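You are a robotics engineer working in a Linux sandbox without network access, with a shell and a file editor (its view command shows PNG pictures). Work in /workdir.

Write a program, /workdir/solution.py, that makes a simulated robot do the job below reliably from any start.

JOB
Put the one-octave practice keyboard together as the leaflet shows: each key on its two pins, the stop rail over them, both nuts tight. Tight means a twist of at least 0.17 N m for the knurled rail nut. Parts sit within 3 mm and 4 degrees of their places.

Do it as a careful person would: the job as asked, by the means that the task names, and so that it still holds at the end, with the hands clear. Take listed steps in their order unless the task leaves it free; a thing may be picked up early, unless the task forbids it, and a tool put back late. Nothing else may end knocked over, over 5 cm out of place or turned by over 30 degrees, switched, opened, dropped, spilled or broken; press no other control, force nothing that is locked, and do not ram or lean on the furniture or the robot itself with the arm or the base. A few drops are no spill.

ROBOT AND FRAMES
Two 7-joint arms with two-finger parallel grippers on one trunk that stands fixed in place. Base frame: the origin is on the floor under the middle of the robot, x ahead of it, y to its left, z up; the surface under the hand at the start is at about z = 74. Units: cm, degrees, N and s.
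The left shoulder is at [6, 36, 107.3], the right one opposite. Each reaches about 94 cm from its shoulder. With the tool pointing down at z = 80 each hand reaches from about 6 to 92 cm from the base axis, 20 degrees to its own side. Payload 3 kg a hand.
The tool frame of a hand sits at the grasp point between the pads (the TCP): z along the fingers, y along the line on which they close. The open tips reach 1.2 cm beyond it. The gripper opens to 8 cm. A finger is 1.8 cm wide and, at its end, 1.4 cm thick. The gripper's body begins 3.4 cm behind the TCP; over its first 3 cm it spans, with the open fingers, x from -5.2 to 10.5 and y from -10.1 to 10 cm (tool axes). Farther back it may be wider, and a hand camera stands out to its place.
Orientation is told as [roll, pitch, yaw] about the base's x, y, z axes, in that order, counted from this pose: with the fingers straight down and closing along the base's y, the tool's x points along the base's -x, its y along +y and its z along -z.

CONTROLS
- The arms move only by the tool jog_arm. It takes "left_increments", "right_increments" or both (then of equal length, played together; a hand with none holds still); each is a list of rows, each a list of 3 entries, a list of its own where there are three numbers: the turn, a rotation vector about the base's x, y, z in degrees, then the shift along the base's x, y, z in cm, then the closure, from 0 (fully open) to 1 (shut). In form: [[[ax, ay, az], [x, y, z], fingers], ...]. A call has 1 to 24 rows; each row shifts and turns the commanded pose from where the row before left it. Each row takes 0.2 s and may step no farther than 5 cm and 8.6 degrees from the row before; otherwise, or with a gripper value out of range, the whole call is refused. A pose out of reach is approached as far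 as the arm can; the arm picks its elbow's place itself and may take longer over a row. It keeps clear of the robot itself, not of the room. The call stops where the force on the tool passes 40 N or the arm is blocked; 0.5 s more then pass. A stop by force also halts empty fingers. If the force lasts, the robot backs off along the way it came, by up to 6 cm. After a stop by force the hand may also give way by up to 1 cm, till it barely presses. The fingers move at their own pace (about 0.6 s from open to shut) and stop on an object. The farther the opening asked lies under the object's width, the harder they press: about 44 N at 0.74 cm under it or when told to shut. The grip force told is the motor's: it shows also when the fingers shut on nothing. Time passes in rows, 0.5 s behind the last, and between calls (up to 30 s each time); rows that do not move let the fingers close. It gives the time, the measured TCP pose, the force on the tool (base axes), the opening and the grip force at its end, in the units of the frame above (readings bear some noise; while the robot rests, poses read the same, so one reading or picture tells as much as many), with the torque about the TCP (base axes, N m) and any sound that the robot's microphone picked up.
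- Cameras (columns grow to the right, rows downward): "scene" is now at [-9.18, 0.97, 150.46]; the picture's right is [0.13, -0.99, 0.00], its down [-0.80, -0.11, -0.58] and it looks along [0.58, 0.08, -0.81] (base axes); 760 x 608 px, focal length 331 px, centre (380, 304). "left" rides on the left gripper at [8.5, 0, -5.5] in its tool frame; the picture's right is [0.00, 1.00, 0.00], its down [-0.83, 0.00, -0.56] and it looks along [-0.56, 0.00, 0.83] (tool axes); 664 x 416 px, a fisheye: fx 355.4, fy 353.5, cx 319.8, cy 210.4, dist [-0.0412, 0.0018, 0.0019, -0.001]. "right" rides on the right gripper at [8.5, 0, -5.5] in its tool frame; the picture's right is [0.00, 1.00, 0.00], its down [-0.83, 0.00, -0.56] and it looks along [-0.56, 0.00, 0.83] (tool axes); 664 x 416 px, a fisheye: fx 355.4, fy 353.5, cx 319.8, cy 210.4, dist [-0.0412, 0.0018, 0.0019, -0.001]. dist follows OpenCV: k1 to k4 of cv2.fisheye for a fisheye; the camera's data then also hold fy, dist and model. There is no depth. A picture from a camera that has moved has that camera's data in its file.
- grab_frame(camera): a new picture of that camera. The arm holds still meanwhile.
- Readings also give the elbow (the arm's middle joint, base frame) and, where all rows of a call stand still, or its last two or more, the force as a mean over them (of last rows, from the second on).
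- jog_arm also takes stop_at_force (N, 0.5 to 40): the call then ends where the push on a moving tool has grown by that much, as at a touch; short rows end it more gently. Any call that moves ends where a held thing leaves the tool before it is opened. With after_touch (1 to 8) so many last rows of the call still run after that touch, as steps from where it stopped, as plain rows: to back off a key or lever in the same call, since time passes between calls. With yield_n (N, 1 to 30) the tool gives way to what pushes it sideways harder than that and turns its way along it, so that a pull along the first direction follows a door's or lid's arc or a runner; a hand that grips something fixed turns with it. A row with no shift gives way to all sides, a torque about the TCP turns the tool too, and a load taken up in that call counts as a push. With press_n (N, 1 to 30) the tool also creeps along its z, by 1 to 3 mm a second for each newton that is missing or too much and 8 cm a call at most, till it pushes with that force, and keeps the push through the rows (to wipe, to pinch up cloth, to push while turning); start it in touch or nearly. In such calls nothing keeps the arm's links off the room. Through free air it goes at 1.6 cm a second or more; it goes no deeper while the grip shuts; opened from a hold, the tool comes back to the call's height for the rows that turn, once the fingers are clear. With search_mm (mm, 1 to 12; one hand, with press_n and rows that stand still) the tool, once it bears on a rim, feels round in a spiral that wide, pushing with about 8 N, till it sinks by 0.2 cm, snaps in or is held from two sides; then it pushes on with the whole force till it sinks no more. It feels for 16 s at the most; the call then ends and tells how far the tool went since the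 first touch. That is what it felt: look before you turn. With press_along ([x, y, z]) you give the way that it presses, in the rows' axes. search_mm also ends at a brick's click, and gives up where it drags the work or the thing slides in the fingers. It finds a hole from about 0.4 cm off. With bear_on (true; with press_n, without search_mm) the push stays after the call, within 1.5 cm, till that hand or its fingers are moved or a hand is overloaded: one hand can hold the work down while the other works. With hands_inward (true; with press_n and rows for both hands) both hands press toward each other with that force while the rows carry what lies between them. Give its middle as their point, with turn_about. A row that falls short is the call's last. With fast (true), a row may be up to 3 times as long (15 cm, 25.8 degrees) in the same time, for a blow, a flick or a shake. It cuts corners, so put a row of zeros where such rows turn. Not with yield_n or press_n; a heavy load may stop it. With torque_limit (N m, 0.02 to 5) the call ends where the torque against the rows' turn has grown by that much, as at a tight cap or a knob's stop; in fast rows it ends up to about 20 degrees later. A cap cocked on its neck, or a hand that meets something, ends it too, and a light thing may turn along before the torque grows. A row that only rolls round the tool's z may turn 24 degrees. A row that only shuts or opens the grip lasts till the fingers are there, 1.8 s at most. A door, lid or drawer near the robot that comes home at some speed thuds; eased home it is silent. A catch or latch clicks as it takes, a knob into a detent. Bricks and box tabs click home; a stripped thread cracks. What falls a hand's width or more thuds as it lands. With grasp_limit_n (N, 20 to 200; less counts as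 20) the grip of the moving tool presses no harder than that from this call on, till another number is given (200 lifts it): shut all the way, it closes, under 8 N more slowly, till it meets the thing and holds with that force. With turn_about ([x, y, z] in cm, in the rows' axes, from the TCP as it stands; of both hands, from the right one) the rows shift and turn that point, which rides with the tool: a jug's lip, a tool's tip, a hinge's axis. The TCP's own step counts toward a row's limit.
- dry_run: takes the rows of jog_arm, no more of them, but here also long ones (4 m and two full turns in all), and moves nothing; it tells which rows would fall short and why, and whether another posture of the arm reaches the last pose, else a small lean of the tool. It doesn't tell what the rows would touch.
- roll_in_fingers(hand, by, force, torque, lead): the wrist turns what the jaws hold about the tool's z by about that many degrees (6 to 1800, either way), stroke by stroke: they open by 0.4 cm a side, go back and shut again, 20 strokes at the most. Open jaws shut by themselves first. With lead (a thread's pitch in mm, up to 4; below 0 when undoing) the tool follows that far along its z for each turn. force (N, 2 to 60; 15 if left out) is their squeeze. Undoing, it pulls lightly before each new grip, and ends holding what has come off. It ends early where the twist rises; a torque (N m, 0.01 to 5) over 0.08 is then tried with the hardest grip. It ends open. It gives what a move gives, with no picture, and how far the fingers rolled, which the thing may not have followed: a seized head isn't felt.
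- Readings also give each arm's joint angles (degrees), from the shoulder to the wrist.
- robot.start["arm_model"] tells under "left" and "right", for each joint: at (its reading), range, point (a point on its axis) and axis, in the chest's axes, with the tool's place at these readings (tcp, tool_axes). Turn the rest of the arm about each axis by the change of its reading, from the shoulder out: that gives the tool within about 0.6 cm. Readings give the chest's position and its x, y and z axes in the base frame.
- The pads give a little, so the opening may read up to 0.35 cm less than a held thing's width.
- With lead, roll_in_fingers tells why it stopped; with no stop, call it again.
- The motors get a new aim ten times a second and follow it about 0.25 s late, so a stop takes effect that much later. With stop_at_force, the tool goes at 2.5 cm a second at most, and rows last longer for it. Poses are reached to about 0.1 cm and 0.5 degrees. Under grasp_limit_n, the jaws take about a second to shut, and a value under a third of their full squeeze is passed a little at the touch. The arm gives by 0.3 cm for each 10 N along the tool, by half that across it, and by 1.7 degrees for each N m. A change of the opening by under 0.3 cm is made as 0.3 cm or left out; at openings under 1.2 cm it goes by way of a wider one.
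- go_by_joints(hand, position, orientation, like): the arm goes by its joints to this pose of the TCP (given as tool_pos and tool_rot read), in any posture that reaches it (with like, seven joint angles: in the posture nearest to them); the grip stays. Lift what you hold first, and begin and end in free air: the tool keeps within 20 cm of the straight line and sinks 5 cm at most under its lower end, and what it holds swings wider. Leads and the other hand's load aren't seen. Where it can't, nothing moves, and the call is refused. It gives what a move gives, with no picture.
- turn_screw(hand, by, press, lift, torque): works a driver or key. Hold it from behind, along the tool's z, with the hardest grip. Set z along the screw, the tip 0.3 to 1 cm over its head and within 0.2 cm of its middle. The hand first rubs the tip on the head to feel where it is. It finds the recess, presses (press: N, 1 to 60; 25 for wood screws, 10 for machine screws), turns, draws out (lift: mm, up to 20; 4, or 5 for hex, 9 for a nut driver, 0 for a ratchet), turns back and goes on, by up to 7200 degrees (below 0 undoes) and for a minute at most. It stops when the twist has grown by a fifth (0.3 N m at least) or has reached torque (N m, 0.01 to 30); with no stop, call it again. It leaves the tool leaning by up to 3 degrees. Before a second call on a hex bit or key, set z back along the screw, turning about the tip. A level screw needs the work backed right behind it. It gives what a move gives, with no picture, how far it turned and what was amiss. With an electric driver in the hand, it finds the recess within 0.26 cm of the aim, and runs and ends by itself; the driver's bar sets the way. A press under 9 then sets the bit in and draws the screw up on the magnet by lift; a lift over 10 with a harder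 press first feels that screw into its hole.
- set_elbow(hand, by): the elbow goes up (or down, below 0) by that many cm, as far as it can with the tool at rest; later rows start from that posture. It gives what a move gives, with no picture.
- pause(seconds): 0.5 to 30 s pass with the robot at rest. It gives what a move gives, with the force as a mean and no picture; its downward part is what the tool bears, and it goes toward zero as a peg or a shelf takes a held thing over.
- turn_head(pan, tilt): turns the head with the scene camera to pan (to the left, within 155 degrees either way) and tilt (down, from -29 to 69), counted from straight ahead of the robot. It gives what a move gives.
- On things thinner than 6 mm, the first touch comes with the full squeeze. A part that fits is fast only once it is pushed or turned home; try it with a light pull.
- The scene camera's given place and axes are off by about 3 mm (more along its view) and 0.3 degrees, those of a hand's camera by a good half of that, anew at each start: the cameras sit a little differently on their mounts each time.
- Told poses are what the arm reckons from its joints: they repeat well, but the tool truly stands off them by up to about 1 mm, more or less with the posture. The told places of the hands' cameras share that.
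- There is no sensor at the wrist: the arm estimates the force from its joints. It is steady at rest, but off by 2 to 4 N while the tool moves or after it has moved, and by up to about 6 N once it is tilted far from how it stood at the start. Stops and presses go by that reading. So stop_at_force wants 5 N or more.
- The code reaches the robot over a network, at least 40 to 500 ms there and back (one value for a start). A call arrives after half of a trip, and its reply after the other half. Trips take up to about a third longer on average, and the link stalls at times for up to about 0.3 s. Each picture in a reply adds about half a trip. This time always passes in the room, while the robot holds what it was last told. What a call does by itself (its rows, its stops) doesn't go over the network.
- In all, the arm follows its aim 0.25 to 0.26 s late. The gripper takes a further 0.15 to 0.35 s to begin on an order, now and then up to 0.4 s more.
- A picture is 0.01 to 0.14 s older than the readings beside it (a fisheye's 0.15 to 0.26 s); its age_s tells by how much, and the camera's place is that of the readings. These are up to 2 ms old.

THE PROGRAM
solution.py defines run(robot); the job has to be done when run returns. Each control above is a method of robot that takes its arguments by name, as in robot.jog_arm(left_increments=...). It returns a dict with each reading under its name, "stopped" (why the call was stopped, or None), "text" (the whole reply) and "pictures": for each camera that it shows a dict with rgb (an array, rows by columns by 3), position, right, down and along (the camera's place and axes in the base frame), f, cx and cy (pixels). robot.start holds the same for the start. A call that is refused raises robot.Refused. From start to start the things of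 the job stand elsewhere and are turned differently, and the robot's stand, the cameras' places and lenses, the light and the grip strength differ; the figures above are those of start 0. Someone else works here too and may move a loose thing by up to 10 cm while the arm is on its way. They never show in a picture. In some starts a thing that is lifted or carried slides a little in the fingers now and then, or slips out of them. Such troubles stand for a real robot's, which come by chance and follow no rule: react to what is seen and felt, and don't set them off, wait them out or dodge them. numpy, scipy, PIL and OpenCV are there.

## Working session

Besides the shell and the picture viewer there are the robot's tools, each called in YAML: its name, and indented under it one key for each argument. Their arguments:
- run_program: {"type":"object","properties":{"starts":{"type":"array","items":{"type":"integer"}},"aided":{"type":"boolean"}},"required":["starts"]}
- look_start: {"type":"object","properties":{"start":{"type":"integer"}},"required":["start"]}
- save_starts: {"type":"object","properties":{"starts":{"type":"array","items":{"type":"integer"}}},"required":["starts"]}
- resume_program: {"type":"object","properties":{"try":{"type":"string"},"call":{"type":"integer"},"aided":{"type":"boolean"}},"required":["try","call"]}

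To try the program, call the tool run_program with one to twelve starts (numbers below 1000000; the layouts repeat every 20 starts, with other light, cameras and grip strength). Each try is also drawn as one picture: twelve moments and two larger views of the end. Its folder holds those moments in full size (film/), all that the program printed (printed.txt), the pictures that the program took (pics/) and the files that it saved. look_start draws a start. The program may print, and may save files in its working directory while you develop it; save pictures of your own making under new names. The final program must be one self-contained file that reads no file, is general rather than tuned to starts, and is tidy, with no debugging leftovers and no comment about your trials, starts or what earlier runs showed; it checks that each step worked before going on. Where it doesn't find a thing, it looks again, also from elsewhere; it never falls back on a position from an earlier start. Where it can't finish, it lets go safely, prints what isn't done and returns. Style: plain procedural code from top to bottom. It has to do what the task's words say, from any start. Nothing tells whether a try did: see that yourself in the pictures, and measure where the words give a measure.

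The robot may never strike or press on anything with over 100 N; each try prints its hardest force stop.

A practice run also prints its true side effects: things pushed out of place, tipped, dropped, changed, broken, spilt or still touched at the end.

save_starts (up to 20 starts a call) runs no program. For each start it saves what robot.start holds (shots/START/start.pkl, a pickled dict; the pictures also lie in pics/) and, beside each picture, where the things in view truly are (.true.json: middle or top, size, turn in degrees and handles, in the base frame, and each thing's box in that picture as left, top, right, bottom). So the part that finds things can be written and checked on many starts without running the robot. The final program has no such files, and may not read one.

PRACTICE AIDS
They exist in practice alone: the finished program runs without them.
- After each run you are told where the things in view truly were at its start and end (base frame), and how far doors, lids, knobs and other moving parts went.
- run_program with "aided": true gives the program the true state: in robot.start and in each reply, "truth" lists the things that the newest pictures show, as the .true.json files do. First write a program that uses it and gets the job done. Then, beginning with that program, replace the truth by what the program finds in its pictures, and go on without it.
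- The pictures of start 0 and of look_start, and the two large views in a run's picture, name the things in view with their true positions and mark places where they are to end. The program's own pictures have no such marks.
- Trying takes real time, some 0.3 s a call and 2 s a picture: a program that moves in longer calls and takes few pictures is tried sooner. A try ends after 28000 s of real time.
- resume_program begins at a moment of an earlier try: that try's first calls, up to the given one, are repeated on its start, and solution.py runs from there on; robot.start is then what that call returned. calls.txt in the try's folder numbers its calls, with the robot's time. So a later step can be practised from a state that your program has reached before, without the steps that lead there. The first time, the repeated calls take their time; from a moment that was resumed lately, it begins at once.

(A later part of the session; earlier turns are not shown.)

```bash
cd /workdir && cat src/b_survey.py src/c_fit.py
```

```text
# ---------------------------------------------------------------- finding things on the table

MAP_ORIGIN = np.array([20.0, -78.0])
MAP_SHAPE = (270, 468)
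MAP_SCALE = 3
LEVELS = (0.0, 1.7, 2.9, 5.2)


def tints(rgb):
    """Log brightness, redness and blueness."""
    log = np.log(rgb + 4)
    return np.stack([log[..., 1], log[..., 0] - log[..., 1], log[..., 2] - log[..., 1]], -1)


def ramp(value, zero, one):
    return np.clip((value - zero) / (one - zero), 0, 1)


def table_tint(tint, weight):
    """The green table's own tint around each cell of one picture's map."""
    middle = tint[weight > 0.25 * weight.max()]
    typical = np.median(middle[middle[:, 1] < np.percentile(middle[:, 1], 30)], axis=0)
    bare = (weight > 0) & (np.abs(tint - typical) < (0.45, 0.07, 0.12)).all(-1)
    bare = bare.astype(np.float32)[..., None]
    share = cv2.GaussianBlur(bare, (0, 0), 6 * MAP_SCALE)[..., None]
    return (cv2.GaussianBlur(tint * bare, (0, 0), 6 * MAP_SCALE) + 0.02 * typical) / (share + 0.02)


def map_table(views):
    """Maps of the table from above, one for each level, in tints relative to the bare table."""
    cells = MAP_ORIGIN + np.indices(MAP_SHAPE).reshape(2, -1).T / MAP_SCALE
    sums = {level: np.zeros(MAP_SHAPE + (4,), np.float32) for level in LEVELS}
    for view in views:
        eye, picture = eye_of(view), tints(view['rgb'])
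        view['table'] = None
        for level in LEVELS:
            points = apply(inv(eye), np.c_[cells, np.full(len(cells), TABLE + level)])
            weight = in_sight(view, points) * ((eye[2, 3] - TABLE) / norm(points, axis=1)) ** 12
            weight = weight.reshape(MAP_SHAPE)
            tint = sample(picture, pixels(view, points).reshape(MAP_SHAPE + (2,)))
            if view['table'] is None:
                view['table'] = table_tint(tint, weight)
            sums[level] += weight[..., None] * np.dstack([tint - view['table'], np.ones(MAP_SHAPE)])
    return {level: np.where(s[..., 3:] > 2e-3, s[..., :3] / (s[..., 3:] + 1e-12), np.nan)
            for level, s in sums.items()}


def table_rim(tint):
    """The table's outline in a map, as columns and rows."""
    bare = (np.abs(np.nan_to_num(tint, nan=9)) < (0.3, 0.06, 0.1)).all(-1).astype(np.uint8)
    rims = cv2.findContours(cv2.morphologyEx(bare, cv2.MORPH_OPEN, np.ones((3, 3))), cv2.RETR_EXTERNAL,
                            cv2.CHAIN_APPROX_SIMPLE)[0]
    return cv2.convexHull(max(rims, key=cv2.contourArea))[:, 0]


def classify(maps, rim):
    """For each material and level, how much each cell looks like it."""
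    classes, top = {}, cv2.fillConvexPoly(np.zeros(MAP_SHAPE, np.uint8), rim, 1)
    for level, tint in maps.items():
        light, red, blue = tint[..., 0], tint[..., 1], tint[..., 2]
        green = ramp(red, 0.13, 0.06) * ramp(light, 0.4, 0.25)
        white = ramp(light, 0.3, 0.5) * ramp(blue, -0.1, -0.02)
        yellow = ramp(light, -0.05, 0.15) * ramp(red, 0.12, 0.2) * ramp(blue, -0.04, -0.12)
        brown = ramp(red, 0.08, 0.16) * (1 - yellow) * ramp(light, 0.6, 0.4) * top
        dark = ramp(red, 0.04, 0.12) * ramp(light, 0.1, -0.15) * top
        pale = ramp(light, 0.0, 0.2) * ramp(red, 0.02, 0.07) * ramp(red, 0.26, 0.19)
        brass = ramp(red, 0.08, 0.16) * ramp(blue, -0.18, -0.28)
        for name, share in dict(green=green, white=white, yellow=yellow, brown=brown, dark=dark,
                                pale=pale, brass=brass).items():
            classes[name, level] = np.nan_to_num(share).astype(np.float32)
            classes['not ' + name, level] = 1 - classes[name, level]
    return classes


def spots(xs, ys):
    return np.array(list(itertools.product(xs, ys)), float)


def ring(radius, count):
    angles = np.arange(count) * 2 * np.pi / count
    return radius * np.c_[np.cos(angles), np.sin(angles)]


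def template(kind):
    """Groups of spots on and around a thing, each with the material and level to be seen there."""
    span = np.linspace
    lever = [('yellow', 1.7, spots((-0.25, 0.25), span(1, 9.6, 7))),
             ('yellow', 1.7, spots((0,), (-2.2, -1.2))),
             ('not yellow', 1.7, spots((-0.25, 0.25), (10.8, 11.3))),
             ('not yellow', 1.7, spots((-1.2, 1.2), span(-2, 9.6, 5)))]
    if state['fitted']:
        inside = [('white', 5.2, spots((-7.5,), (-8, -5, -2))), ('yellow', 5.2, spots((-7.5,), (2, 5, 8, 11)))]
    else:
        inside = [('green', 1.7, spots(span(-6, 6, 5), (-10.8, -9, -7, -5))),
                  ('brown', 1.7, spots(span(-6, 6, 5), (-3.2, -0.5, 6, 9)))]
    return {
        'white': lever + [('white', 1.7, spots((-0.25, 0.25), span(-3.5, -11.5, 6))),
                          ('not white', 1.7, spots((-1.2, 1.2), span(-3.5, -9.5, 4)))],
        'black': lever + [('dark', 2.9, spots((-0.2, 0.2), span(-4, -9.6, 5))),
                          ('not yellow', 2.9, spots((0,), (-3.8, -4.4)))],
        'rail': [('brown', 1.7, spots((-0.4, 0.4), span(-10.8, 10.8, 9))),
                 ('brown', 1.7, spots((0,), (-10.8, 10.8))),
                 ('green', 0.0, spots((-1.9, 1.9), span(-10, 10, 7))),
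                 ('not brown', 1.7, spots((-0.4, 0.4), (-12.3, 12.3)))],
        'nut': [('brass', 1.7, ring(0.8, 10)), ('not brass', 1.7, ring(1.9, 12)),
                ('not yellow', 1.7, ring(1.9, 12))],
        'frame': [('brown', 5.2, spots((-10.7, -9.1), span(-13.2, 13.2, 8))),
                  ('brown', 5.2, spots((9.1, 10.7), span(-13.2, 13.2, 8))),
                  ('not brown', 5.2, spots((-10, 10), (-15.8, -16.8, 15.8, 16.8))),
                  ('not brown', 5.2, spots((-15, -13.2, 13.2, 15), span(-12, 12, 7)))] + inside,
        'leaflet': [('pale', 0.0, spots(span(-19.5, 19.5, 21), (0.5, 1.0))),
                    ('green', 0.0, spots(span(-19.5, 19.5, 14), (-0.7,))),
                    ('pale', 2.9, spots(span(-19.5, 19.5, 21), (1.7,))),
                    ('pale', 1.7, spots((-20, 20), (1.0,))),
                    ('not pale', 1.7, spots((-22, 22), (0.6,)))]}[kind]


def best_matches(classes, kind, anchors, count, apart):
    """The best places (score, x, y, yaw) for a thing, tried at the anchor cells in all turns."""
    cells, groups = np.argwhere(anchors), template(kind)
    best, best_yaw = np.zeros(len(cells)), np.zeros(len(cells))
    turns = {'nut': [0], 'rail': range(0, 180, 2), 'leaflet': range(-130, -49)}.get(kind, range(0, 360, 2))
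    padded = {(name, level): np.pad(classes[name, level], 80) for name, level, _ in groups}
    width = MAP_SHAPE[1] + 160
    index = (cells + 80) @ (width, 1)
    for yaw in turns:
        turn = pose(turn=(0, 0, yaw))[:2, :2]
        live, score = np.arange(len(cells)), np.ones(len(cells))
        for name, level, where in groups:
            offsets = np.rint(where @ turn.T * MAP_SCALE).astype(int) @ (width, 1)
            score = score * (0.15 + 0.85 * padded[name, level].take(index[live, None] + offsets).mean(1))
            better = score > np.maximum(best[live], 0.15)
            live, score = live[better], score[better]
        best[live], best_yaw[live] = score, yaw
    matches, places = [], MAP_ORIGIN + cells / MAP_SCALE
    while len(matches) < count and best.any():
        i = best.argmax()
        matches.append((best[i], *places[i], best_yaw[i]))
        best[norm(places - places[i], axis=1) < apart] = 0
    return matches


# ---------------------------------------------------------------- fitting outlines

# Across an edge, going outward: which channels change, and whether the sign is known.
BRIGHT = (-1, 0, 0, 1)
DARK = (1, 0, 0, 1)
GREEN_FELT = (0, 1, 0, 1)
RED_FELT = (0, -1, 0, 1)
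BRASS = (0, -1, 1, 1)
BUSHING = (0.7, -0.5, 0, 1)
ANY = (1, 1, 1, 0)


def line(start, end, outward, look, rim=False, step=0.3):
    """Rows of point, direction, outward, look and whether it only shows as a silhouette."""
    count = max(3, int(norm(np.subtract(end, start)) / step) + 1)
    along = np.subtract(end, start) / norm(np.subtract(end, start))
    return [[*point, *along, *outward, *look, rim] for point in np.linspace(start, end, count)]


def circle(centre, radius, look, count, rim=False):
    return [[centre[0] + radius * c, centre[1] + radius * s, centre[2], -s, c, 0, c, s, 0, *look, rim]
            for c, s in ring(1, count)]


def sides(half, start, end, z, look, middle=0.0, rim=False, step=0.3):
    return [row for s in (-1, 1) for row in
            line((middle + s * half, start, z), (middle + s * half, end, z), (s, 0, 0), look, rim, step)]


def across(left, right, y, z, facing, look, rim=False, step=0.12):
    return line((left, y, z), (right, y, z), (0, facing, 0), look, rim, step)


def box_edges(boxes):
    """All twelve edges of each box."""
    rows = []
    for box in boxes:
        for start, end in itertools.combinations(corners_of([box]), 2):
            if np.count_nonzero(end - start) == 1:
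                outward, inset = np.sign((start + end - box[0] - box[1]).round(6)), 0.2 * np.sign(end - start)
                rows += line(start + inset, end - inset, outward, ANY, step=0.8 if inset[1] else 0.3)
    return rows


@functools.cache
def fallen_outline(fallen):
    """The edges of a part that may lie any way up."""
    if fallen.kind == 'nut':
        top = KNURL - 1.5 if fallen.quarters else 0
        far, near = (np.array(circle((0, 0, z), 1.25, BRASS, 30, rim=True)) for z in (top, top - KNURL))
        near[:, 6:12] *= -1
        return np.vstack([far, near, circle((0, 0, 0), 0.3, DARK, 14)])
    rows = np.array(box_edges(body(fallen.kind)))
    if fallen.kind == 'rail':
        rows = np.vstack([rows] + [circle((0, y, z), 0.37, ANY, 10) for y in (-STUD_X, STUD_X) for z in (0, -1.4)])
    T = rolled(fallen)
    return np.c_[apply(T, rows[:, :3]), rows[:, 3:6] @ T[:3, :3].T, rows[:, 6:9] @ T[:3, :3].T, rows[:, 9:]]


def outline(kind):
    """The edges of a thing that show in a picture."""
    if isinstance(kind, Fallen):
        return fallen_outline(kind)
    if kind == 'nut':
        return np.array(circle((0, 0, 0), 1.25, BRASS, 36) + circle((0, 0, 0), 0.3, DARK, 12))
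    if kind == 'rail':
        rows = sides(0.885, -11, 11, 0, ANY, rim=True)
        for s in (-1, 1):
            rows += across(-0.6, 0.6, 11.4 * s, 0, s, ANY) + circle((0, STUD_X * s, 0), 0.37, ANY, 14)
        return np.array(rows)
    if kind == 'frame':
        rows = sides(11.347, -13.6, 13.6, 5.11, ANY, rim=True, step=0.45)
        for s, key in ((-1, 'C'), (1, 'B')):
            if key in dict(state['fitted']):
                rows += line((8.45 * s, -12.4, 5.11), (8.45 * s, 13, 5.11), (-s, 0, 0), BRIGHT, True, 0.45)
        rows += sides(8.34, -11, -4.7, 2.09, GREEN_FELT, step=0.45)
        rows += sides(8.34, 11.2, 12.4, 3.18, GREEN_FELT, step=0.45)
        for left, right in ((-11, -8.9), (8.9, 11)):
            rows += across(left, right, 14.04, 5.11, 1, ANY, True, 0.2)
            rows += across(left, right, -14.0, 5.11, -1, ANY, True, 0.2)
        for y, z, facing, look in ((-11.465, 2.09, -1, GREEN_FELT), (-4.18, 2.09, 1, GREEN_FELT),
                                   (2.71, 3.18, -1, RED_FELT), (3.51, 3.18, 1, RED_FELT), (10.79, 3.18, -1, GREEN_FELT)):
            rows += across(-7.8, 7.8, y, z, facing, look, True, 0.45)
        return np.array(rows)
    rows = across(-0.4, 0.4, 10.2, 0, 1, BRIGHT)
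    rows += across(-0.12, 0.12, -0.32, 0, -1, DARK, step=0.04) + across(-0.12, 0.12, 0.32, 0, 1, DARK, step=0.04)
    rows += sides(0.38, -0.22, 0.22, 0, BUSHING, step=0.08)
    if kind == 'black':
        rows += sides(0.46, -10.1, -3.5, 1.1, DARK, rim=True, step=0.2) + across(-0.3, 0.3, -3.3, 1.1, 1, DARK, True, 0.08)
        return np.array(rows + sides(0.61, -2.8, 9.9, 0, BRIGHT, step=0.45))
    rows += sides(0.61, -10.4, 9.9, 0, BRIGHT) + across(-0.4, 0.4, -2.8, 0, 1, BRIGHT)
    if kind in WHITE_SLOTS:
        middle = head_offset(kind)
        rows += sides(1.1, -15.5, -11.1, 0, BRIGHT, middle)
        rows += across(middle - 0.85, middle + 0.85, -15.8, 0, -1, BRIGHT, step=0.2)
    return np.array(rows)


def stud_edges(eye):
    """The sides of the two studs as they stand out from where the eye is."""
    rows = []
    for x, side in itertools.product((-STUD_X, STUD_X), (-1, 1)):
        outward = np.cross((0, 0, side), eye - (x, STUD_Y, 0))
        outward /= norm(outward)
        foot = (x, STUD_Y, 0) + 0.3 * outward
        rows += line(foot + (0, 0, 5.5), foot + (0, 0, 7.7), outward, ANY, step=0.2)
    return rows


def body(kind):
    """The boxes that a thing is made of."""
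    if isinstance(kind, Fallen):
        return [np.sort(apply(rolled(kind), box), axis=0) for box in body(kind.kind)]
    if kind == 'nut':
        return [((-1.25, -1.25, -1.5), (1.25, 1.25, 0))]
    if kind == 'rail':
        return [((-0.9, -11.4, -1.4), (0.9, 11.4, 0))]
    if kind == 'frame':
        boxes = [((8.4, -14.05, 0), (11.35, 14.05, 5.1)), ((-11.35, -14.05, 0), (-8.4, 14.05, 5.1)),
                 ((-8.4, -14, 0), (8.4, -13, 3.1))]
        return boxes + [((x - 0.3, STUD_Y - 0.3, 5), (x + 0.3, STUD_Y + 0.3, STUD_TOP)) for x in (-STUD_X, STUD_X)]
    if kind == 'black':
        return [((-0.61, -10.6, -1.8), (0.61, 10.2, 0)), ((-0.5, -10.3, 0), (0.5, -3.27, 1.1))]
    middle = head_offset(kind) if kind in WHITE_SLOTS else 0.0
    return [((-0.61, -10.8, -1.8), (0.61, 10.2, 0)), ((middle - 1.1, -15.8, -1.8), (middle + 1.1, -10.8, 0))]


def grown(boxes, by):
    return [(np.subtract(low, by), np.add(high, by)) for low, high in boxes]


def seen_edges(view, edges, T, kind, covers):
    """The edge rows that the view can show, with the thing at T in the camera's axes."""
    eye = inv(T)[:3, 3]
    if kind == 'frame':
        edges = np.vstack([edges, stud_edges(eye)])
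    points, outward = edges[:, :3], edges[:, 6:9]
    seen = in_sight(view, apply(T, points))
    seen &= (edges[:, 13] == 0) | (((eye - points) * outward).sum(1) < 0.05 * (eye[2] - points[:, 2]))
    if isinstance(kind, Fallen):
        seen &= (kind.kind == 'nut') | ~crosses(eye, points, grown(body(kind), -0.02))
    else:
        seen &= ~crosses(eye, points + (0, 0, 0.1) + 0.15 * (eye - points) / norm(eye - points, axis=1)[:, None],
                         body(kind)[:3])
    for cover, place in list(covers) + view['load']:
        local = inv(place) @ eye_of(view) @ T
        seen &= ~crosses(apply(local, eye), apply(local, points), grown(body(cover), (0.12, 0.12, 0)))
    return edges[seen]


def find_edges(view, edges, T, reach):
    """Searches across each edge for the sharpest step: its pixel, normal and strength."""
    uv = pixels(view, apply(T, edges[:, :3]))
    along = pixels(view, apply(T, edges[:, :3] + 0.02 * edges[:, 3:6])) - uv
    along /= norm(along, axis=1)[:, None] + 1e-12
    normal = np.c_[-along[:, 1], along[:, 0]]
    outward = pixels(view, apply(T, edges[:, :3] + 0.02 * edges[:, 6:9])) - uv
    normal *= np.sign((normal * outward).sum(1))[:, None]
    steps = np.arange(-reach - 2, reach + 2.01, 0.5)
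    grid = (uv[:, None, None] + steps[:, None, None] * normal[:, None, None]
            + np.array([-1.5, 0, 1.5])[:, None] * along[:, None, None])
    profile = sample(view['channels'], grid.reshape(len(uv), -1, 2)).reshape(len(uv), len(steps), 3, 3).mean(2)
    slope = 2 * gaussian_filter1d(profile, 1.6, axis=1, order=1) * edges[:, None, 9:12]
    strength = np.where(edges[:, 12:13] > 0, np.maximum(slope.sum(2), 0), norm(slope, axis=2))
    score = strength / (gaussian_filter1d(profile[..., 0], 3, axis=1) + 20) * np.exp(-0.5 * (steps / reach) ** 2)
    score[:, 1:-1] *= strength[:, 1:-1] >= np.maximum(strength[:, :-2], strength[:, 2:])
    best, rows = score[:, 4:-4].argmax(1) + 4, np.arange(len(uv))
    before, peak, after = (strength[rows, best + k] for k in (-1, 0, 1))
    offset = steps[best] + 0.5 * np.clip((after - before) / (2 * np.maximum(2 * peak - before - after, 1e-6)), -1, 1)
    return uv + offset[:, None] * normal, normal, peak * (score[rows, best] > 0)


def adjust(kind, views, place, spread, reaches, covers=()):
    """Fits the numbers x, of prior spread about zero, so that place(x, i) puts the outline on view i.

    Returns x and the share of the edges that were met. Long sides often lie against their like, so fewer do.
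    """
    edges, spread = outline(kind), np.asarray(spread, float)
    x, met = np.zeros(len(spread)), []
    for reach in reaches:
        normal_matrix, gradient, met = np.diag(spread ** -2), x / spread ** 2, []
        for i, view in enumerate(views):
            T = place(x, i)
            seen = seen_edges(view, edges, T, kind, covers)
            if len(seen) < 6:
                continue
            found, normal, strength = find_edges(view, seen, T, reach)
            misses = np.array([((pixels(view, apply(place(x + step, i), seen[:, :3])) - found) * normal).sum(1)
                               for step in np.vstack([0 * x, 1e-3 * np.eye(len(x))])])
            miss, slopes = misses[0], (misses[1:] - misses[0]) / 1e-3
            weight = ramp(strength, 1.5, 5.5) / (1 + (miss / (reach / 3)) ** 2) / 1.5 ** 2
            normal_matrix += (slopes * weight) @ slopes.T
            gradient = gradient + slopes @ (weight * miss)
            met.append(np.c_[np.abs(seen[:, 4]) > 0.7, (strength > 2) & (np.abs(miss) < 1.3)])
        x = x - np.linalg.solve(normal_matrix, gradient)
    lengthwise, met = np.vstack(met + [np.zeros((0, 2), bool)]).T
    return x, min(met[~lengthwise].sum() / max(6, (~lengthwise).sum()),
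                  1.5 * met[lengthwise].sum() / max(6, lengthwise.sum()))


def fit(kind, views, base, spread, reach, inner=np.eye(4), covers=()):
    """The pose base @ small move @ inner that fits the views, and how well it does."""
    cameras = [inv(eye_of(view)) @ base for view in views]
    reaches = [r for r in (20, 14, 10, 7, 5) if r <= reach] + [4, 3, 2, 2]
    x, quality = adjust(kind, views, lambda x, i: cameras[i] @ nudge(x) @ inner, spread, reaches, covers)
    return base @ nudge(x) @ inner, quality
```

```bash
cd /workdir && cat src/d_locate.py src/e_move.py src/f_plan.py
```

```text
# ---------------------------------------------------------------- the survey

def fit_lying(kind, view, T, reach, covers=()):
    """Fits a part that lies on the table. It starts from a few turns, as a shadow can pass for an edge."""
    fits = []
    for turn in (0, 3, -3):
        start = T @ pose((np.radians(turn) * 5, 0, 0), (0, 0, turn))
        fits.append(fit(kind, [view], start, (0.7, 0.7, 0.03, 0.05, 0.05, 2.5), reach, covers=covers))
        if fits[-1][1] > 0.92 or kind == 'nut':
            break
    return max(fits, key=lambda entry: entry[1])


def best_view(views, T, points):
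    """The view that shows most of these points of a thing, from nearest by."""
    def merit(view):
        seen = apply(inv(eye_of(view)) @ T, points)
        return in_sight(view, seen).mean() - 0.01 * norm(seen, axis=1).mean()
    return max(views, key=merit)


def blot(mask, T, boxes, margin):
    """Marks a thing's footprint in a map."""
    for low, high in boxes:
        corners = spots((low[0] - margin, high[0] + margin), (low[1] - margin, high[1] + margin))
        cells = (apply(T, np.c_[corners, np.zeros(4)])[:, :2] - MAP_ORIGIN) * MAP_SCALE
        cv2.fillConvexPoly(mask, np.rint(cells[[0, 1, 3, 2], ::-1]).astype(np.int32), 1)


def near(share, cells):
    return cv2.dilate(share, np.ones((2 * cells + 1, 2 * cells + 1))) > 0.5


def name_white_keys(keys, views, names):
    """Gives each white key the name whose dot is most like its own."""
    costs = np.zeros((len(keys), len(names)))
    for i, key in enumerate(keys):
        view = best_view(views, key['pose'], [(0, y, 0) for y in (-15, -14, -13, -8, -3, 0)])
        T = fit_lying('white', view, key['pose'], 5)[0]
        cell = np.clip(np.rint((T[:2, 3] - MAP_ORIGIN) * MAP_SCALE).astype(int), 0, np.subtract(MAP_SHAPE, 1))
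        for j, name in enumerate(names):
            dot = np.c_[ring(0.65, 16) + (head_offset(name), -13.8), np.zeros(16)]
            tint = tints(sample(view['rgb'], pixels(view, apply(inv(eye_of(view)) @ T, dot))))
            costs[i, j] = norm(np.median(tint - view['table'][tuple(cell)], axis=0)[1:] - DOT_TINTS[name])
    for i, j in zip(*linear_sum_assignment(costs)):
        keys[i]['kind'] = names[j]


def read_table(views, wanted):
    """Finds the frame, the leaflet and the wanted kinds of loose part in the views."""
    maps = map_table(views)
    rim = table_rim(maps[0.0])
    classes, taken = classify(maps, rim), np.zeros(MAP_SHAPE, np.uint8)
    found = {'parts': [], 'table': MAP_ORIGIN + rim[:, ::-1] / MAP_SCALE}
    coarse = (np.indices(MAP_SHAPE) % 2 == 0).all(0)
    for kind, anchors, least in (('frame', near(classes['brown', 1.7], 24) & coarse, 0.35),
                                 ('leaflet', near(classes['pale', 0.0], 1) & near(classes['green', 0.0], 1), 0.45)):
        for score, *place in best_matches(classes, kind, anchors, 1, 8):
            if score > least:
                found[kind] = lying(kind, *place)
    if 'frame' in state and 'frame' not in found:
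        found['frame'] = state['frame']
    if 'frame' in found:
        blot(taken, found['frame'], [((-11.4, -14.1), (11.4, 14.1))], 0)
    if 'leaflet' in found:
        blot(taken, found['leaflet'], [((-21, 0), (21, 40))], 0)
    names = [name for name in WHITE_SLOTS if name in wanted]
    for kind, count, anchors in (('white', len(names), near(classes['yellow', 1.7], 2)),
                                 ('black', wanted.count('black'), near(classes['yellow', 1.7], 2)),
                                 ('rail', wanted.count('rail'), near(classes['brown', 1.7], 0)),
                                 ('nut', wanted.count('nut'), near(classes['brass', 1.7], 2))):
        for score, *place in best_matches(classes, kind, anchors & (taken == 0), count + 4, 1.5) if count else []:
            T = lying(kind, *place)
            cell = np.rint((np.array(place[:2]) - MAP_ORIGIN) * MAP_SCALE).astype(int)
            if count == 0 or score < 0.45 or taken[tuple(cell)]:
                continue
            T, quality = fit_lying(kind, best_view(views, T, outline(kind)[::5, :3]), T, 7)
            note('   found', kind, '%.2f %.2f' % (score, quality), T[:2, 3], round(yaw_of(T)))
            if quality > 0.4:
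                found['parts'].append({'kind': kind, 'pose': T})
                blot(taken, T, body(kind), 0.3)
                count -= 1
    name_white_keys([part for part in found['parts'] if part['kind'] == 'white'], views, names)
    return found


# ---------------------------------------------------------------- moving the arms

ARM_REACH = 70.3
WRIST_RANGE = (-197, 107)
TRAVEL_HEIGHT = TABLE + 11.0


def call(control, **arguments):
    state['reply'] = getattr(state['robot'], control)(**arguments)
    return state['reply']


def tool(hand):
    T = np.eye(4)
    T[:3, :3] = Rotation.from_euler('xyz', state['reply'][hand + '_tool_rot'], degrees=True).as_matrix()
    T[:3, 3] = state['reply'][hand + '_tool_pos']
    return T @ DOWN


def gap(hand):
    return state['reply'][hand + '_finger_gap']


def look(hand):
    return make_view(state['robot'].grab_frame(camera=hand)['pictures'][hand], hand, gap(hand))


def tool_in(view):
    """The tool's pose when the picture was taken."""
    return view['told'] @ inv(state['lens'][view['hand']])


def hand_pose(xyz, heading=0.0, pitch=0.0):
    return pose(xyz, (0, 0, heading)) @ pose(turn=(0, pitch, 0)) @ DOWN


def camera_at(hand, xyz, heading=0.0, pitch=0.0):
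    """The tool pose that puts the hand's camera at a point."""
    return hand_pose(xyz, heading, pitch) @ pose(-state['lens'][hand][:3, 3])


def raised(T, by):
    return pose((0, 0, by)) @ T


def backed(T, by):
    return T @ pose((0, 0, -by))


def shoulder(hand):
    return np.array([6.0, 36.0 * SIDE[hand], 107.3])


def wrist_offset(hand, T):
    """From the shoulder to where the forearm meets the tool's axis."""
    return apply(T, (0, 0, -21.0)) - shoulder(hand)


def bearing(hand, T):
    offset = wrist_offset(hand, T)
    return np.degrees(np.arctan2(offset[1], offset[0]))


def wrist_angle(hand, T):
    """The last joint's angle at this tool pose."""
    middle = np.mean(WRIST_RANGE)
    return middle + wrap(SIDE[hand] * (yaw_of(T @ DOWN) - bearing(hand, T)) - middle)


def heading_of(hand, T):
    """The tool's yaw, counted on through the wrist's whole range."""
    return bearing(hand, T) + SIDE[hand] * wrist_angle(hand, T)


def spare_reach(hand, T):
    """How much farther than this pose the arm could stretch; below zero where it cannot get there."""
    offset = wrist_offset(hand, T)
    axial = offset @ T[:3, 2]
    stretch = np.hypot(axial, np.sqrt(offset @ offset - axial ** 2) - 8.8)
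    return ARM_REACH - stretch if WRIST_RANGE[0] < wrist_angle(hand, T) < WRIST_RANGE[1] else -9.0


def line_of_poses(hand, start, end, step=4.0):
    """Poses from start to end that turn the way the wrist can."""
    first, last = heading_of(hand, start), heading_of(hand, end)
    tilt = pose(turn=(0, 0, -first)) @ start
    tilting = turn_of(pose(turn=(0, 0, -last)) @ end @ inv(tilt))
    count = int(max(norm(end[:3, 3] - start[:3, 3]) / step, np.hypot(last - first, norm(tilting)) / 7.5)) + 1
    poses = []
    for t in np.linspace(0, 1, count + 1):
        T = pose(turn=(0, 0, first + t * (last - first))) @ pose(turn=t * tilting) @ tilt
        T[:3, 3] = start[:3, 3] + t * (end[:3, 3] - start[:3, 3])
        poses.append(T)
    return poses


def rows_through(hand, targets, step):
    rows, closure = [], 1 - state['opening'][hand] / OPEN
    for start, end in zip([tool(hand)] + targets, targets):
        poses = line_of_poses(hand, start, end, step)
        rows += [[turn_of(B @ inv(A)).tolist(), (B - A)[:3, 3].tolist(), closure] for A, B in zip(poses, poses[1:])]
    return rows + [[[0, 0, 0], [0, 0, 0], closure]]


def move(hand, *targets, step=4.0, touch=None):
    """Moves through the poses. With touch (N) it tells whether it got there untouched."""
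    rows = rows_through(hand, list(targets), step)
    for first in range(0, len(rows), 24):
        arguments = {hand + '_increments': rows[first:first + 24]}
        if touch:
            arguments['stop_at_force'] = touch
        stopped = call('jog_arm', **arguments)['stopped']
        note('STOP', stopped) if stopped else None
        if stopped and touch:
            return False
        if stopped:
            raise Trouble(f'the {hand} arm was stopped: {stopped}')
    if norm(tool(hand)[:3, 3] - targets[-1][:3, 3]) > 1.0:
        note('SHORT', [(T[:3, 3], round(yaw_of(T)), round(wrist_angle(hand, T)), round(spare_reach(hand, T), 1)) for T in targets], state['reply']['text'])
        raise Trouble(f'the {hand} arm fell short')
    return True


def raise_elbow(hand):
    """The elbow sinks sideways over many moves, until the shoulder's joints reach their ends."""
    sideways = np.cross((0, 0, 1), wrist_offset(hand, tool(hand)))
    lean = (state['reply'][hand + '_elbow'] - shoulder(hand)) @ sideways / norm(sideways)
    note('    lean %.0f' % lean, hand, state['reply'][hand + '_joint angles'], round(wrist_angle(hand, tool(hand))), tool(hand)[:3, 3])
    if abs(lean) > 7:
        call('set_elbow', hand=hand, by=40)
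        note('    ELBOW', state['reply'][hand + '_elbow'], state['reply'][hand + '_joint angles'])


def set_fingers(hand, opening):
    state['opening'][hand] = opening
    call('jog_arm', **{hand + '_increments': [[[0, 0, 0], [0, 0, 0], 1 - opening / OPEN]] * 5})


def park(hand):
    """Takes the hand out to its own side, and turns the shoulder back if it has wound itself up."""
    place = (46, 58 * SIDE[hand], 104)
    if norm(tool(hand)[:3, 3] - place) > 2:
        state['opening'][hand] = OPEN
        travel(hand, hand_pose(place))
    if abs(state['reply'][hand + '_joint angles'][0]) > 80:
        call('go_by_joints', hand=hand, position=list(place), orientation=[0, 0, 0], like=[-28, -5, 0, 130, 0, 55, -28])
        note('    JOINTS', state['reply'][hand + '_joint angles'], state['reply']['time'])


def take_turn(hand):
    """Gets the other hand out of this one's way."""
    park('left' if hand == 'right' else 'right')
    if abs(state['reply'][hand + '_joint angles'][0]) > 100:
        park(hand)
    state['hand'] = hand


# ---------------------------------------------------------------- keeping clear

def hand_boxes(opening):
    """The hand as boxes in the tool's axes; each reaches far back, which covers the way in."""
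    boxes = [((-2.2, -10.2, -20), (2.2, 10.2, -3.3)), ((-3.3, -10.3, -20), (3.3, 10.3, -5.0)),
             ((-5.4, -3, -20), (10.6, 3, -3.5)), ((-7, -7, -30), (7, 7, -12))]
    for above_tip, thickness in ((0, 1.43), (1.7, 1.65), (2.0, 1.9), (2.3, 2.15), (2.7, 2.4), (3.1, 2.62)):
        for side in (1, -1):
            ys = sorted((side * opening / 2, side * (opening / 2 + thickness)))
            boxes.append(((-0.95, ys[0], -20), (0.95, ys[1], TIP - above_tip)))
    return np.array(boxes)


def top_points(kind, T):
    """Points along the upper edges of a thing."""
    if kind == 'leaflet':
        across_up = spots(np.arange(-21.5, 21.6, 1), np.arange(0, 31, 1.5))
        front = np.c_[across_up[:, 0], across_up[:, 1] * 0.5, across_up[:, 1] * 0.866]
        return apply(T, np.vstack([front, front * (1, -1, 1) + (0, 31, 0)]))
    points = []
    for low, high in body(kind):
        xs, ys = (np.linspace(low[i], high[i], int((high[i] - low[i]) / 0.6) + 2) for i in (0, 1))
        points += [(x, y, high[2]) for x, y in np.vstack([spots(xs, ys[[0, -1]]), spots(xs[[0, -1]], ys)])]
    return apply(T, points)


def obstacles(but=None):
    things = [('frame', state['frame']), ('leaflet', state['leaflet'])] + seated()
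    things += [(part['kind'], part['pose']) for part in state['parts'] if part is not but]
    pins = [(x, y, z) for x in (np.arange(12) - 5.5) * PITCH for y, z in ((BALANCE_Y, 5.8), (-5.7, 3.9), (-10.2, 3.9))]
    bed = [(x, y, KEY_BED - 0.1) for x, y in spots(np.arange(-8, 8.1), np.arange(-12, 13))]
    return np.vstack([top_points(kind, T) for kind, T in things] + [apply(state['frame'], pins + bed)])


def seated():
    return [(kind, state['frame'] @ T) for kind, T in state['fitted']]


def clearance(boxes, T, points):
    """The least distance from the points to the boxes at T, up to 3 cm."""
    boxes, local = np.asarray(boxes, float), apply(inv(T), points)
    local = local[((local > boxes[:, 0].min(0) - 3) & (local < boxes[:, 1].max(0) + 3)).all(1)]
    outside = np.maximum(boxes[:, 0] - local[:, None], local[:, None] - boxes[:, 1])
    return (norm(np.maximum(outside, 0), axis=2) + np.minimum(outside.max(2), 0)).min(initial=3.0)


def lowest(boxes, T):
    return apply(T, corners_of(boxes))[:, 2].min()


def within_reach(hand, T):
    """The pose, drawn back towards the shoulder until the arm gets there and the leaflet leaves room."""
    leaflet = top_points('leaflet', state['leaflet'])
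    back = (shoulder(hand) - T[:3, 3]) * (1, 1, 0)
    for _ in range(30):
        if spare_reach(hand, T) > 1.5 and clearance(hand_boxes(OPEN), T, leaflet) > 2:
            break
        T = pose(back / norm(back)) @ T
    return T


def travel(hand, goal, load=None):
    """Goes up, over and down to the goal, and does its turning where the leaflet leaves room."""
    if tool(hand)[2, 3] > TRAVEL_HEIGHT - 2.5:
        raise_elbow(hand)
    start, boxes = tool(hand), hand_boxes(state['opening'][hand])
    leaflet = top_points('leaflet', state['leaflet']) if 'leaflet' in state else np.zeros((0, 3))
    ends = [raised(T, max(0, TRAVEL_HEIGHT - T[2, 3])) for T in (start, goal)]
    if load:
        ends = [raised(T, max(0, TABLE + 8.8 - lowest(body(load['kind']), T @ load['held']))) for T in ends]
    routes = []
    for back in (0, 6, 12, 18, 24):
        route = [pose((-np.clip(T[0, 3] - 38, 0, back), 0, 0)) @ T for T in ends]
        route = [ends[0], *route, ends[1]]
        poses = [T for A, B in zip(route, route[1:]) for T in line_of_poses(hand, A, B)[1:]]
        room = min(clearance(boxes, T, leaflet) for T in poses)
        if load:
            room = min([room] + [clearance(body(load['kind']), T @ load['held'], leaflet) for T in poses])
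        routes.append((min(room, 2.0) - 0.01 * back, route))
        if room > 2:
            break
    route = [start] + max(routes, key=lambda entry: entry[0])[1]
    move(hand, *[B for A, B in zip(route, route[1:]) if norm(A - B) > 0.05 and norm(B - goal) > 0.05], goal)


# ---------------------------------------------------------------- choosing a grip

def grip_pose(grip, with_roll=True):
    """The tool's pose in the part's axes. A rolled grip rights the part as the fingers close."""
    return (pose((0, grip['along'], -grip['depth']), (0, 0, grip['spin']))
            @ pose(turn=(grip['roll'] * with_roll, 0, 0)) @ pose(turn=(0, grip['pitch'], 0))
            @ DOWN @ pose((0, 0, -TIP)))


def grips(kind):
    """The ways to take a part, the plainest first."""
    plays = (1.6, 1.0, 0.55) if isinstance(kind, Fallen) else (1.0, 0.55)
    depths = (1.3,) if kind == Fallen('nut', 2) else (0.95, 0.75)
    if name_of(kind) == 'nut':
        places = [(0, spin, 0) for spin in range(0, 360, 15)]
    elif isinstance(kind, Fallen):
        places = [(along, spin, 0.3 * abs(along - 4)) for spin in (90, -90)
                  for along in np.arange(-2 if kind.kind == 'black' else -9, 9.1)]
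    elif kind == 'rail':
        places = [(-s * along, 90 * s, abs(along - 4)) for s in (1, -1) for along in (3.5, 4, 5, 6)]
    else:
        places = [(along, spin, 0.4 * abs(along - 3.5) + 5 * (spin < 0))
                  for along in (1.8, 2.6, 3.5, 4.5, 5.5, 6.5, 7.5) for spin in (90, -90)]
    leans = [(0, 0, 0)] + [(0, s * a, 1 + a / 4) for s in (1, -1) for a in (8, 15, 22, 30)]
    leans += [(s * a, 0, 1 + a / 3) for s in (1, -1) for a in (6, 10, 13, 16, 20)]
    options = [dict(along=along, spin=spin, roll=roll, pitch=pitch, depth=depth, opening=WIDTH[kind] + play,
                    cost=cost + more + 8 * (depths[0] - depth) + 2 * (plays[0] - play))
               for along, spin, cost in places for roll, pitch, more in leans for depth in depths for play in plays]
    return sorted(options, key=lambda grip: grip['cost'])


def grip_penalty(hand, grip, T, points):
    """How poor the grip is for a part that lies at T; infinite where it won't do."""
    at = T @ grip_pose(grip)
    reach = min(spare_reach(hand, at), spare_reach(hand, raised(at, 9)))
    if reach < 0:
        return np.inf
    boxes = hand_boxes(grip['opening'])
    room = min(clearance(boxes, at, points), lowest(boxes, at) - TABLE + 0.2)
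    return 25 * max(0.45 - room, 0) + 50 * max(0.1 - room, 0) + max(1.5 - reach, 0) if room > -0.15 else np.inf


def seats(kind, where):
    """The poses in the frame's axes that the part may end in."""
    if kind == 'nut':
        return [pose((STUD_X * where, STUD_Y, CHEEK_TOP + 1.4 + 1.5), (0, 0, spin)) for spin in range(0, 360, 15)]
    if kind == 'rail':
        return [pose((0, STUD_Y, CHEEK_TOP + 1.4), (0, 0, spin)) for spin in (-90, 90)]
    return [pose(((where - 5.5) * PITCH, BALANCE_Y, KEY_BED + HEIGHT[kind]))]


def seat_for(hand, kind, where, grip):
    """The seat that this grip can bring the part to, or None. Over a nut the camera stays above the keys."""
    if kind == 'nut' and (grip['roll'] or grip['pitch'] or grip['depth'] < 0.9):
        return None
    options = []
    for seat in seats(kind, where):
        at = state['frame'] @ seat @ grip_pose(grip, False)
        if min(spare_reach(hand, raised(at, by)) for by in (0, 6)) > 0.5:
            inward = -where * at[:3, 0] @ state['frame'][:3, 0]
            cost = -abs(inward) - 0.1 * inward if kind == 'nut' else abs(wrist_angle(hand, at) + 45)
            options.append((cost, seat))
    return min(options, key=lambda option: option[0])[1] if options else None


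def best_grip(hand, kind, T, points, allowed):
    """The cheapest allowed grip on a part at T, with its cost."""
    best, best_cost = None, np.inf
    for grip in grips(kind):
        if grip['cost'] >= best_cost:
            break
        cost = grip['cost'] + grip_penalty(hand, grip, T, points)
        if name_of(kind) == 'nut':
            cost += abs(wrist_angle(hand, T @ grip_pose(grip)) + 45) / 200
        if cost < best_cost and allowed(grip):
            best, best_cost = grip, cost
    return best_cost, best


def suits_handing_over(hand, kind, grip):
    """Whether the grip turns the fallen part's top to the other hand and leaves room for it."""
    if kind.kind == 'nut':
        return kind.quarters == 2 and not grip['pitch']
    return (kind.quarters in (2, SIDE[hand] * np.sign(grip['spin']))
            and grip['along'] >= 6 and abs(grip['pitch']) <= 15)


def direct_plans(part, where, T, points):
    """For each hand, the best grip that takes the part from T straight to its seat, or else to the other hand."""
    plans = []
    for hand in SIDE:
        def allowed(grip, hand=hand):
            if isinstance(part['kind'], Fallen):
                return suits_handing_over(hand, part['kind'], grip)
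            return seat_for(hand, part['kind'], where, grip) is not None
        cost, grip = best_grip(hand, part['kind'], T, points, allowed)
        if grip:
            plans.append(dict(part=part, hand=hand, grip=grip, allowed=allowed, rest=None,
                              cost=cost - 0.05 * SIDE[hand] * T[1, 3]))
    return plans


def resting_places(kind, points):
    """Free places on the table, the roomiest and most central first."""
    flat = points[points[:, 2] < TABLE + 12] * (1, 1, 0)
    places = []
    for x, y in spots(np.arange(36, 80, 3), np.arange(-54, 55, 3)):
        for yaw in (0,) if name_of(kind) == 'nut' else (-90, 0, 90, 180):
            T = lying(kind, x, y, yaw_of(state['frame']) + 90 + yaw)
            if within(apply(T, corners_of(body(kind)))[:, :2], state['table'], 2).all():
                room = clearance(body(kind), T, flat + (0, 0, TABLE + 0.5))
                if room > 2.5:
                    places.append((np.hypot(x - 52, y) / 10 + (yaw != -90) - 2 * room, T))
    return [T for _, T in sorted(places, key=lambda place: place[0])]


def plan_by_way_of_the_table(part, where, points):
    """A grip that brings the part to a free place from where it can be taken to its seat."""
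    kind, plans = part['kind'], []
    for rest in resting_places(kind, points)[:60]:
        if kind != Fallen(name_of(kind), 0):
            if not any(plan['cost'] < 4 for plan in direct_plans(part, where, rest, points)):
                continue
        for hand in SIDE:
            def allowed(grip, hand=hand, rest=rest):
                return grip_penalty(hand, dict(grip, roll=0), rest, points) < 3
            cost, grip = best_grip(hand, kind, part['pose'], points, allowed)
            if grip:
                plans.append(dict(part=part, hand=hand, grip=grip, allowed=allowed, rest=rest, cost=cost + 10))
        if plans:
            break
    return plans


def make_plan(kind, where):
    """Chooses which part to take, with which hand and grip. A fallen part comes first, the topmost of them."""
    parts = [part for part in state['parts'] if isinstance(part['kind'], Fallen)]
    parts = [max(parts, key=lambda part: part['pose'][2, 3])] if parts else [
        part for part in state['parts'] if part['kind'] == kind]
    plans = [plan for part in parts for plan in direct_plans(part, where, part['pose'], obstacles(part))]
    if min((plan['cost'] for plan in plans), default=np.inf) > 14:
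        plans += [plan for part in parts for plan in plan_by_way_of_the_table(part, where, obstacles(part))]
    if not plans:
        raise Trouble(f'no way to take the {kind}')
    return min(plans, key=lambda plan: plan['cost'])
```

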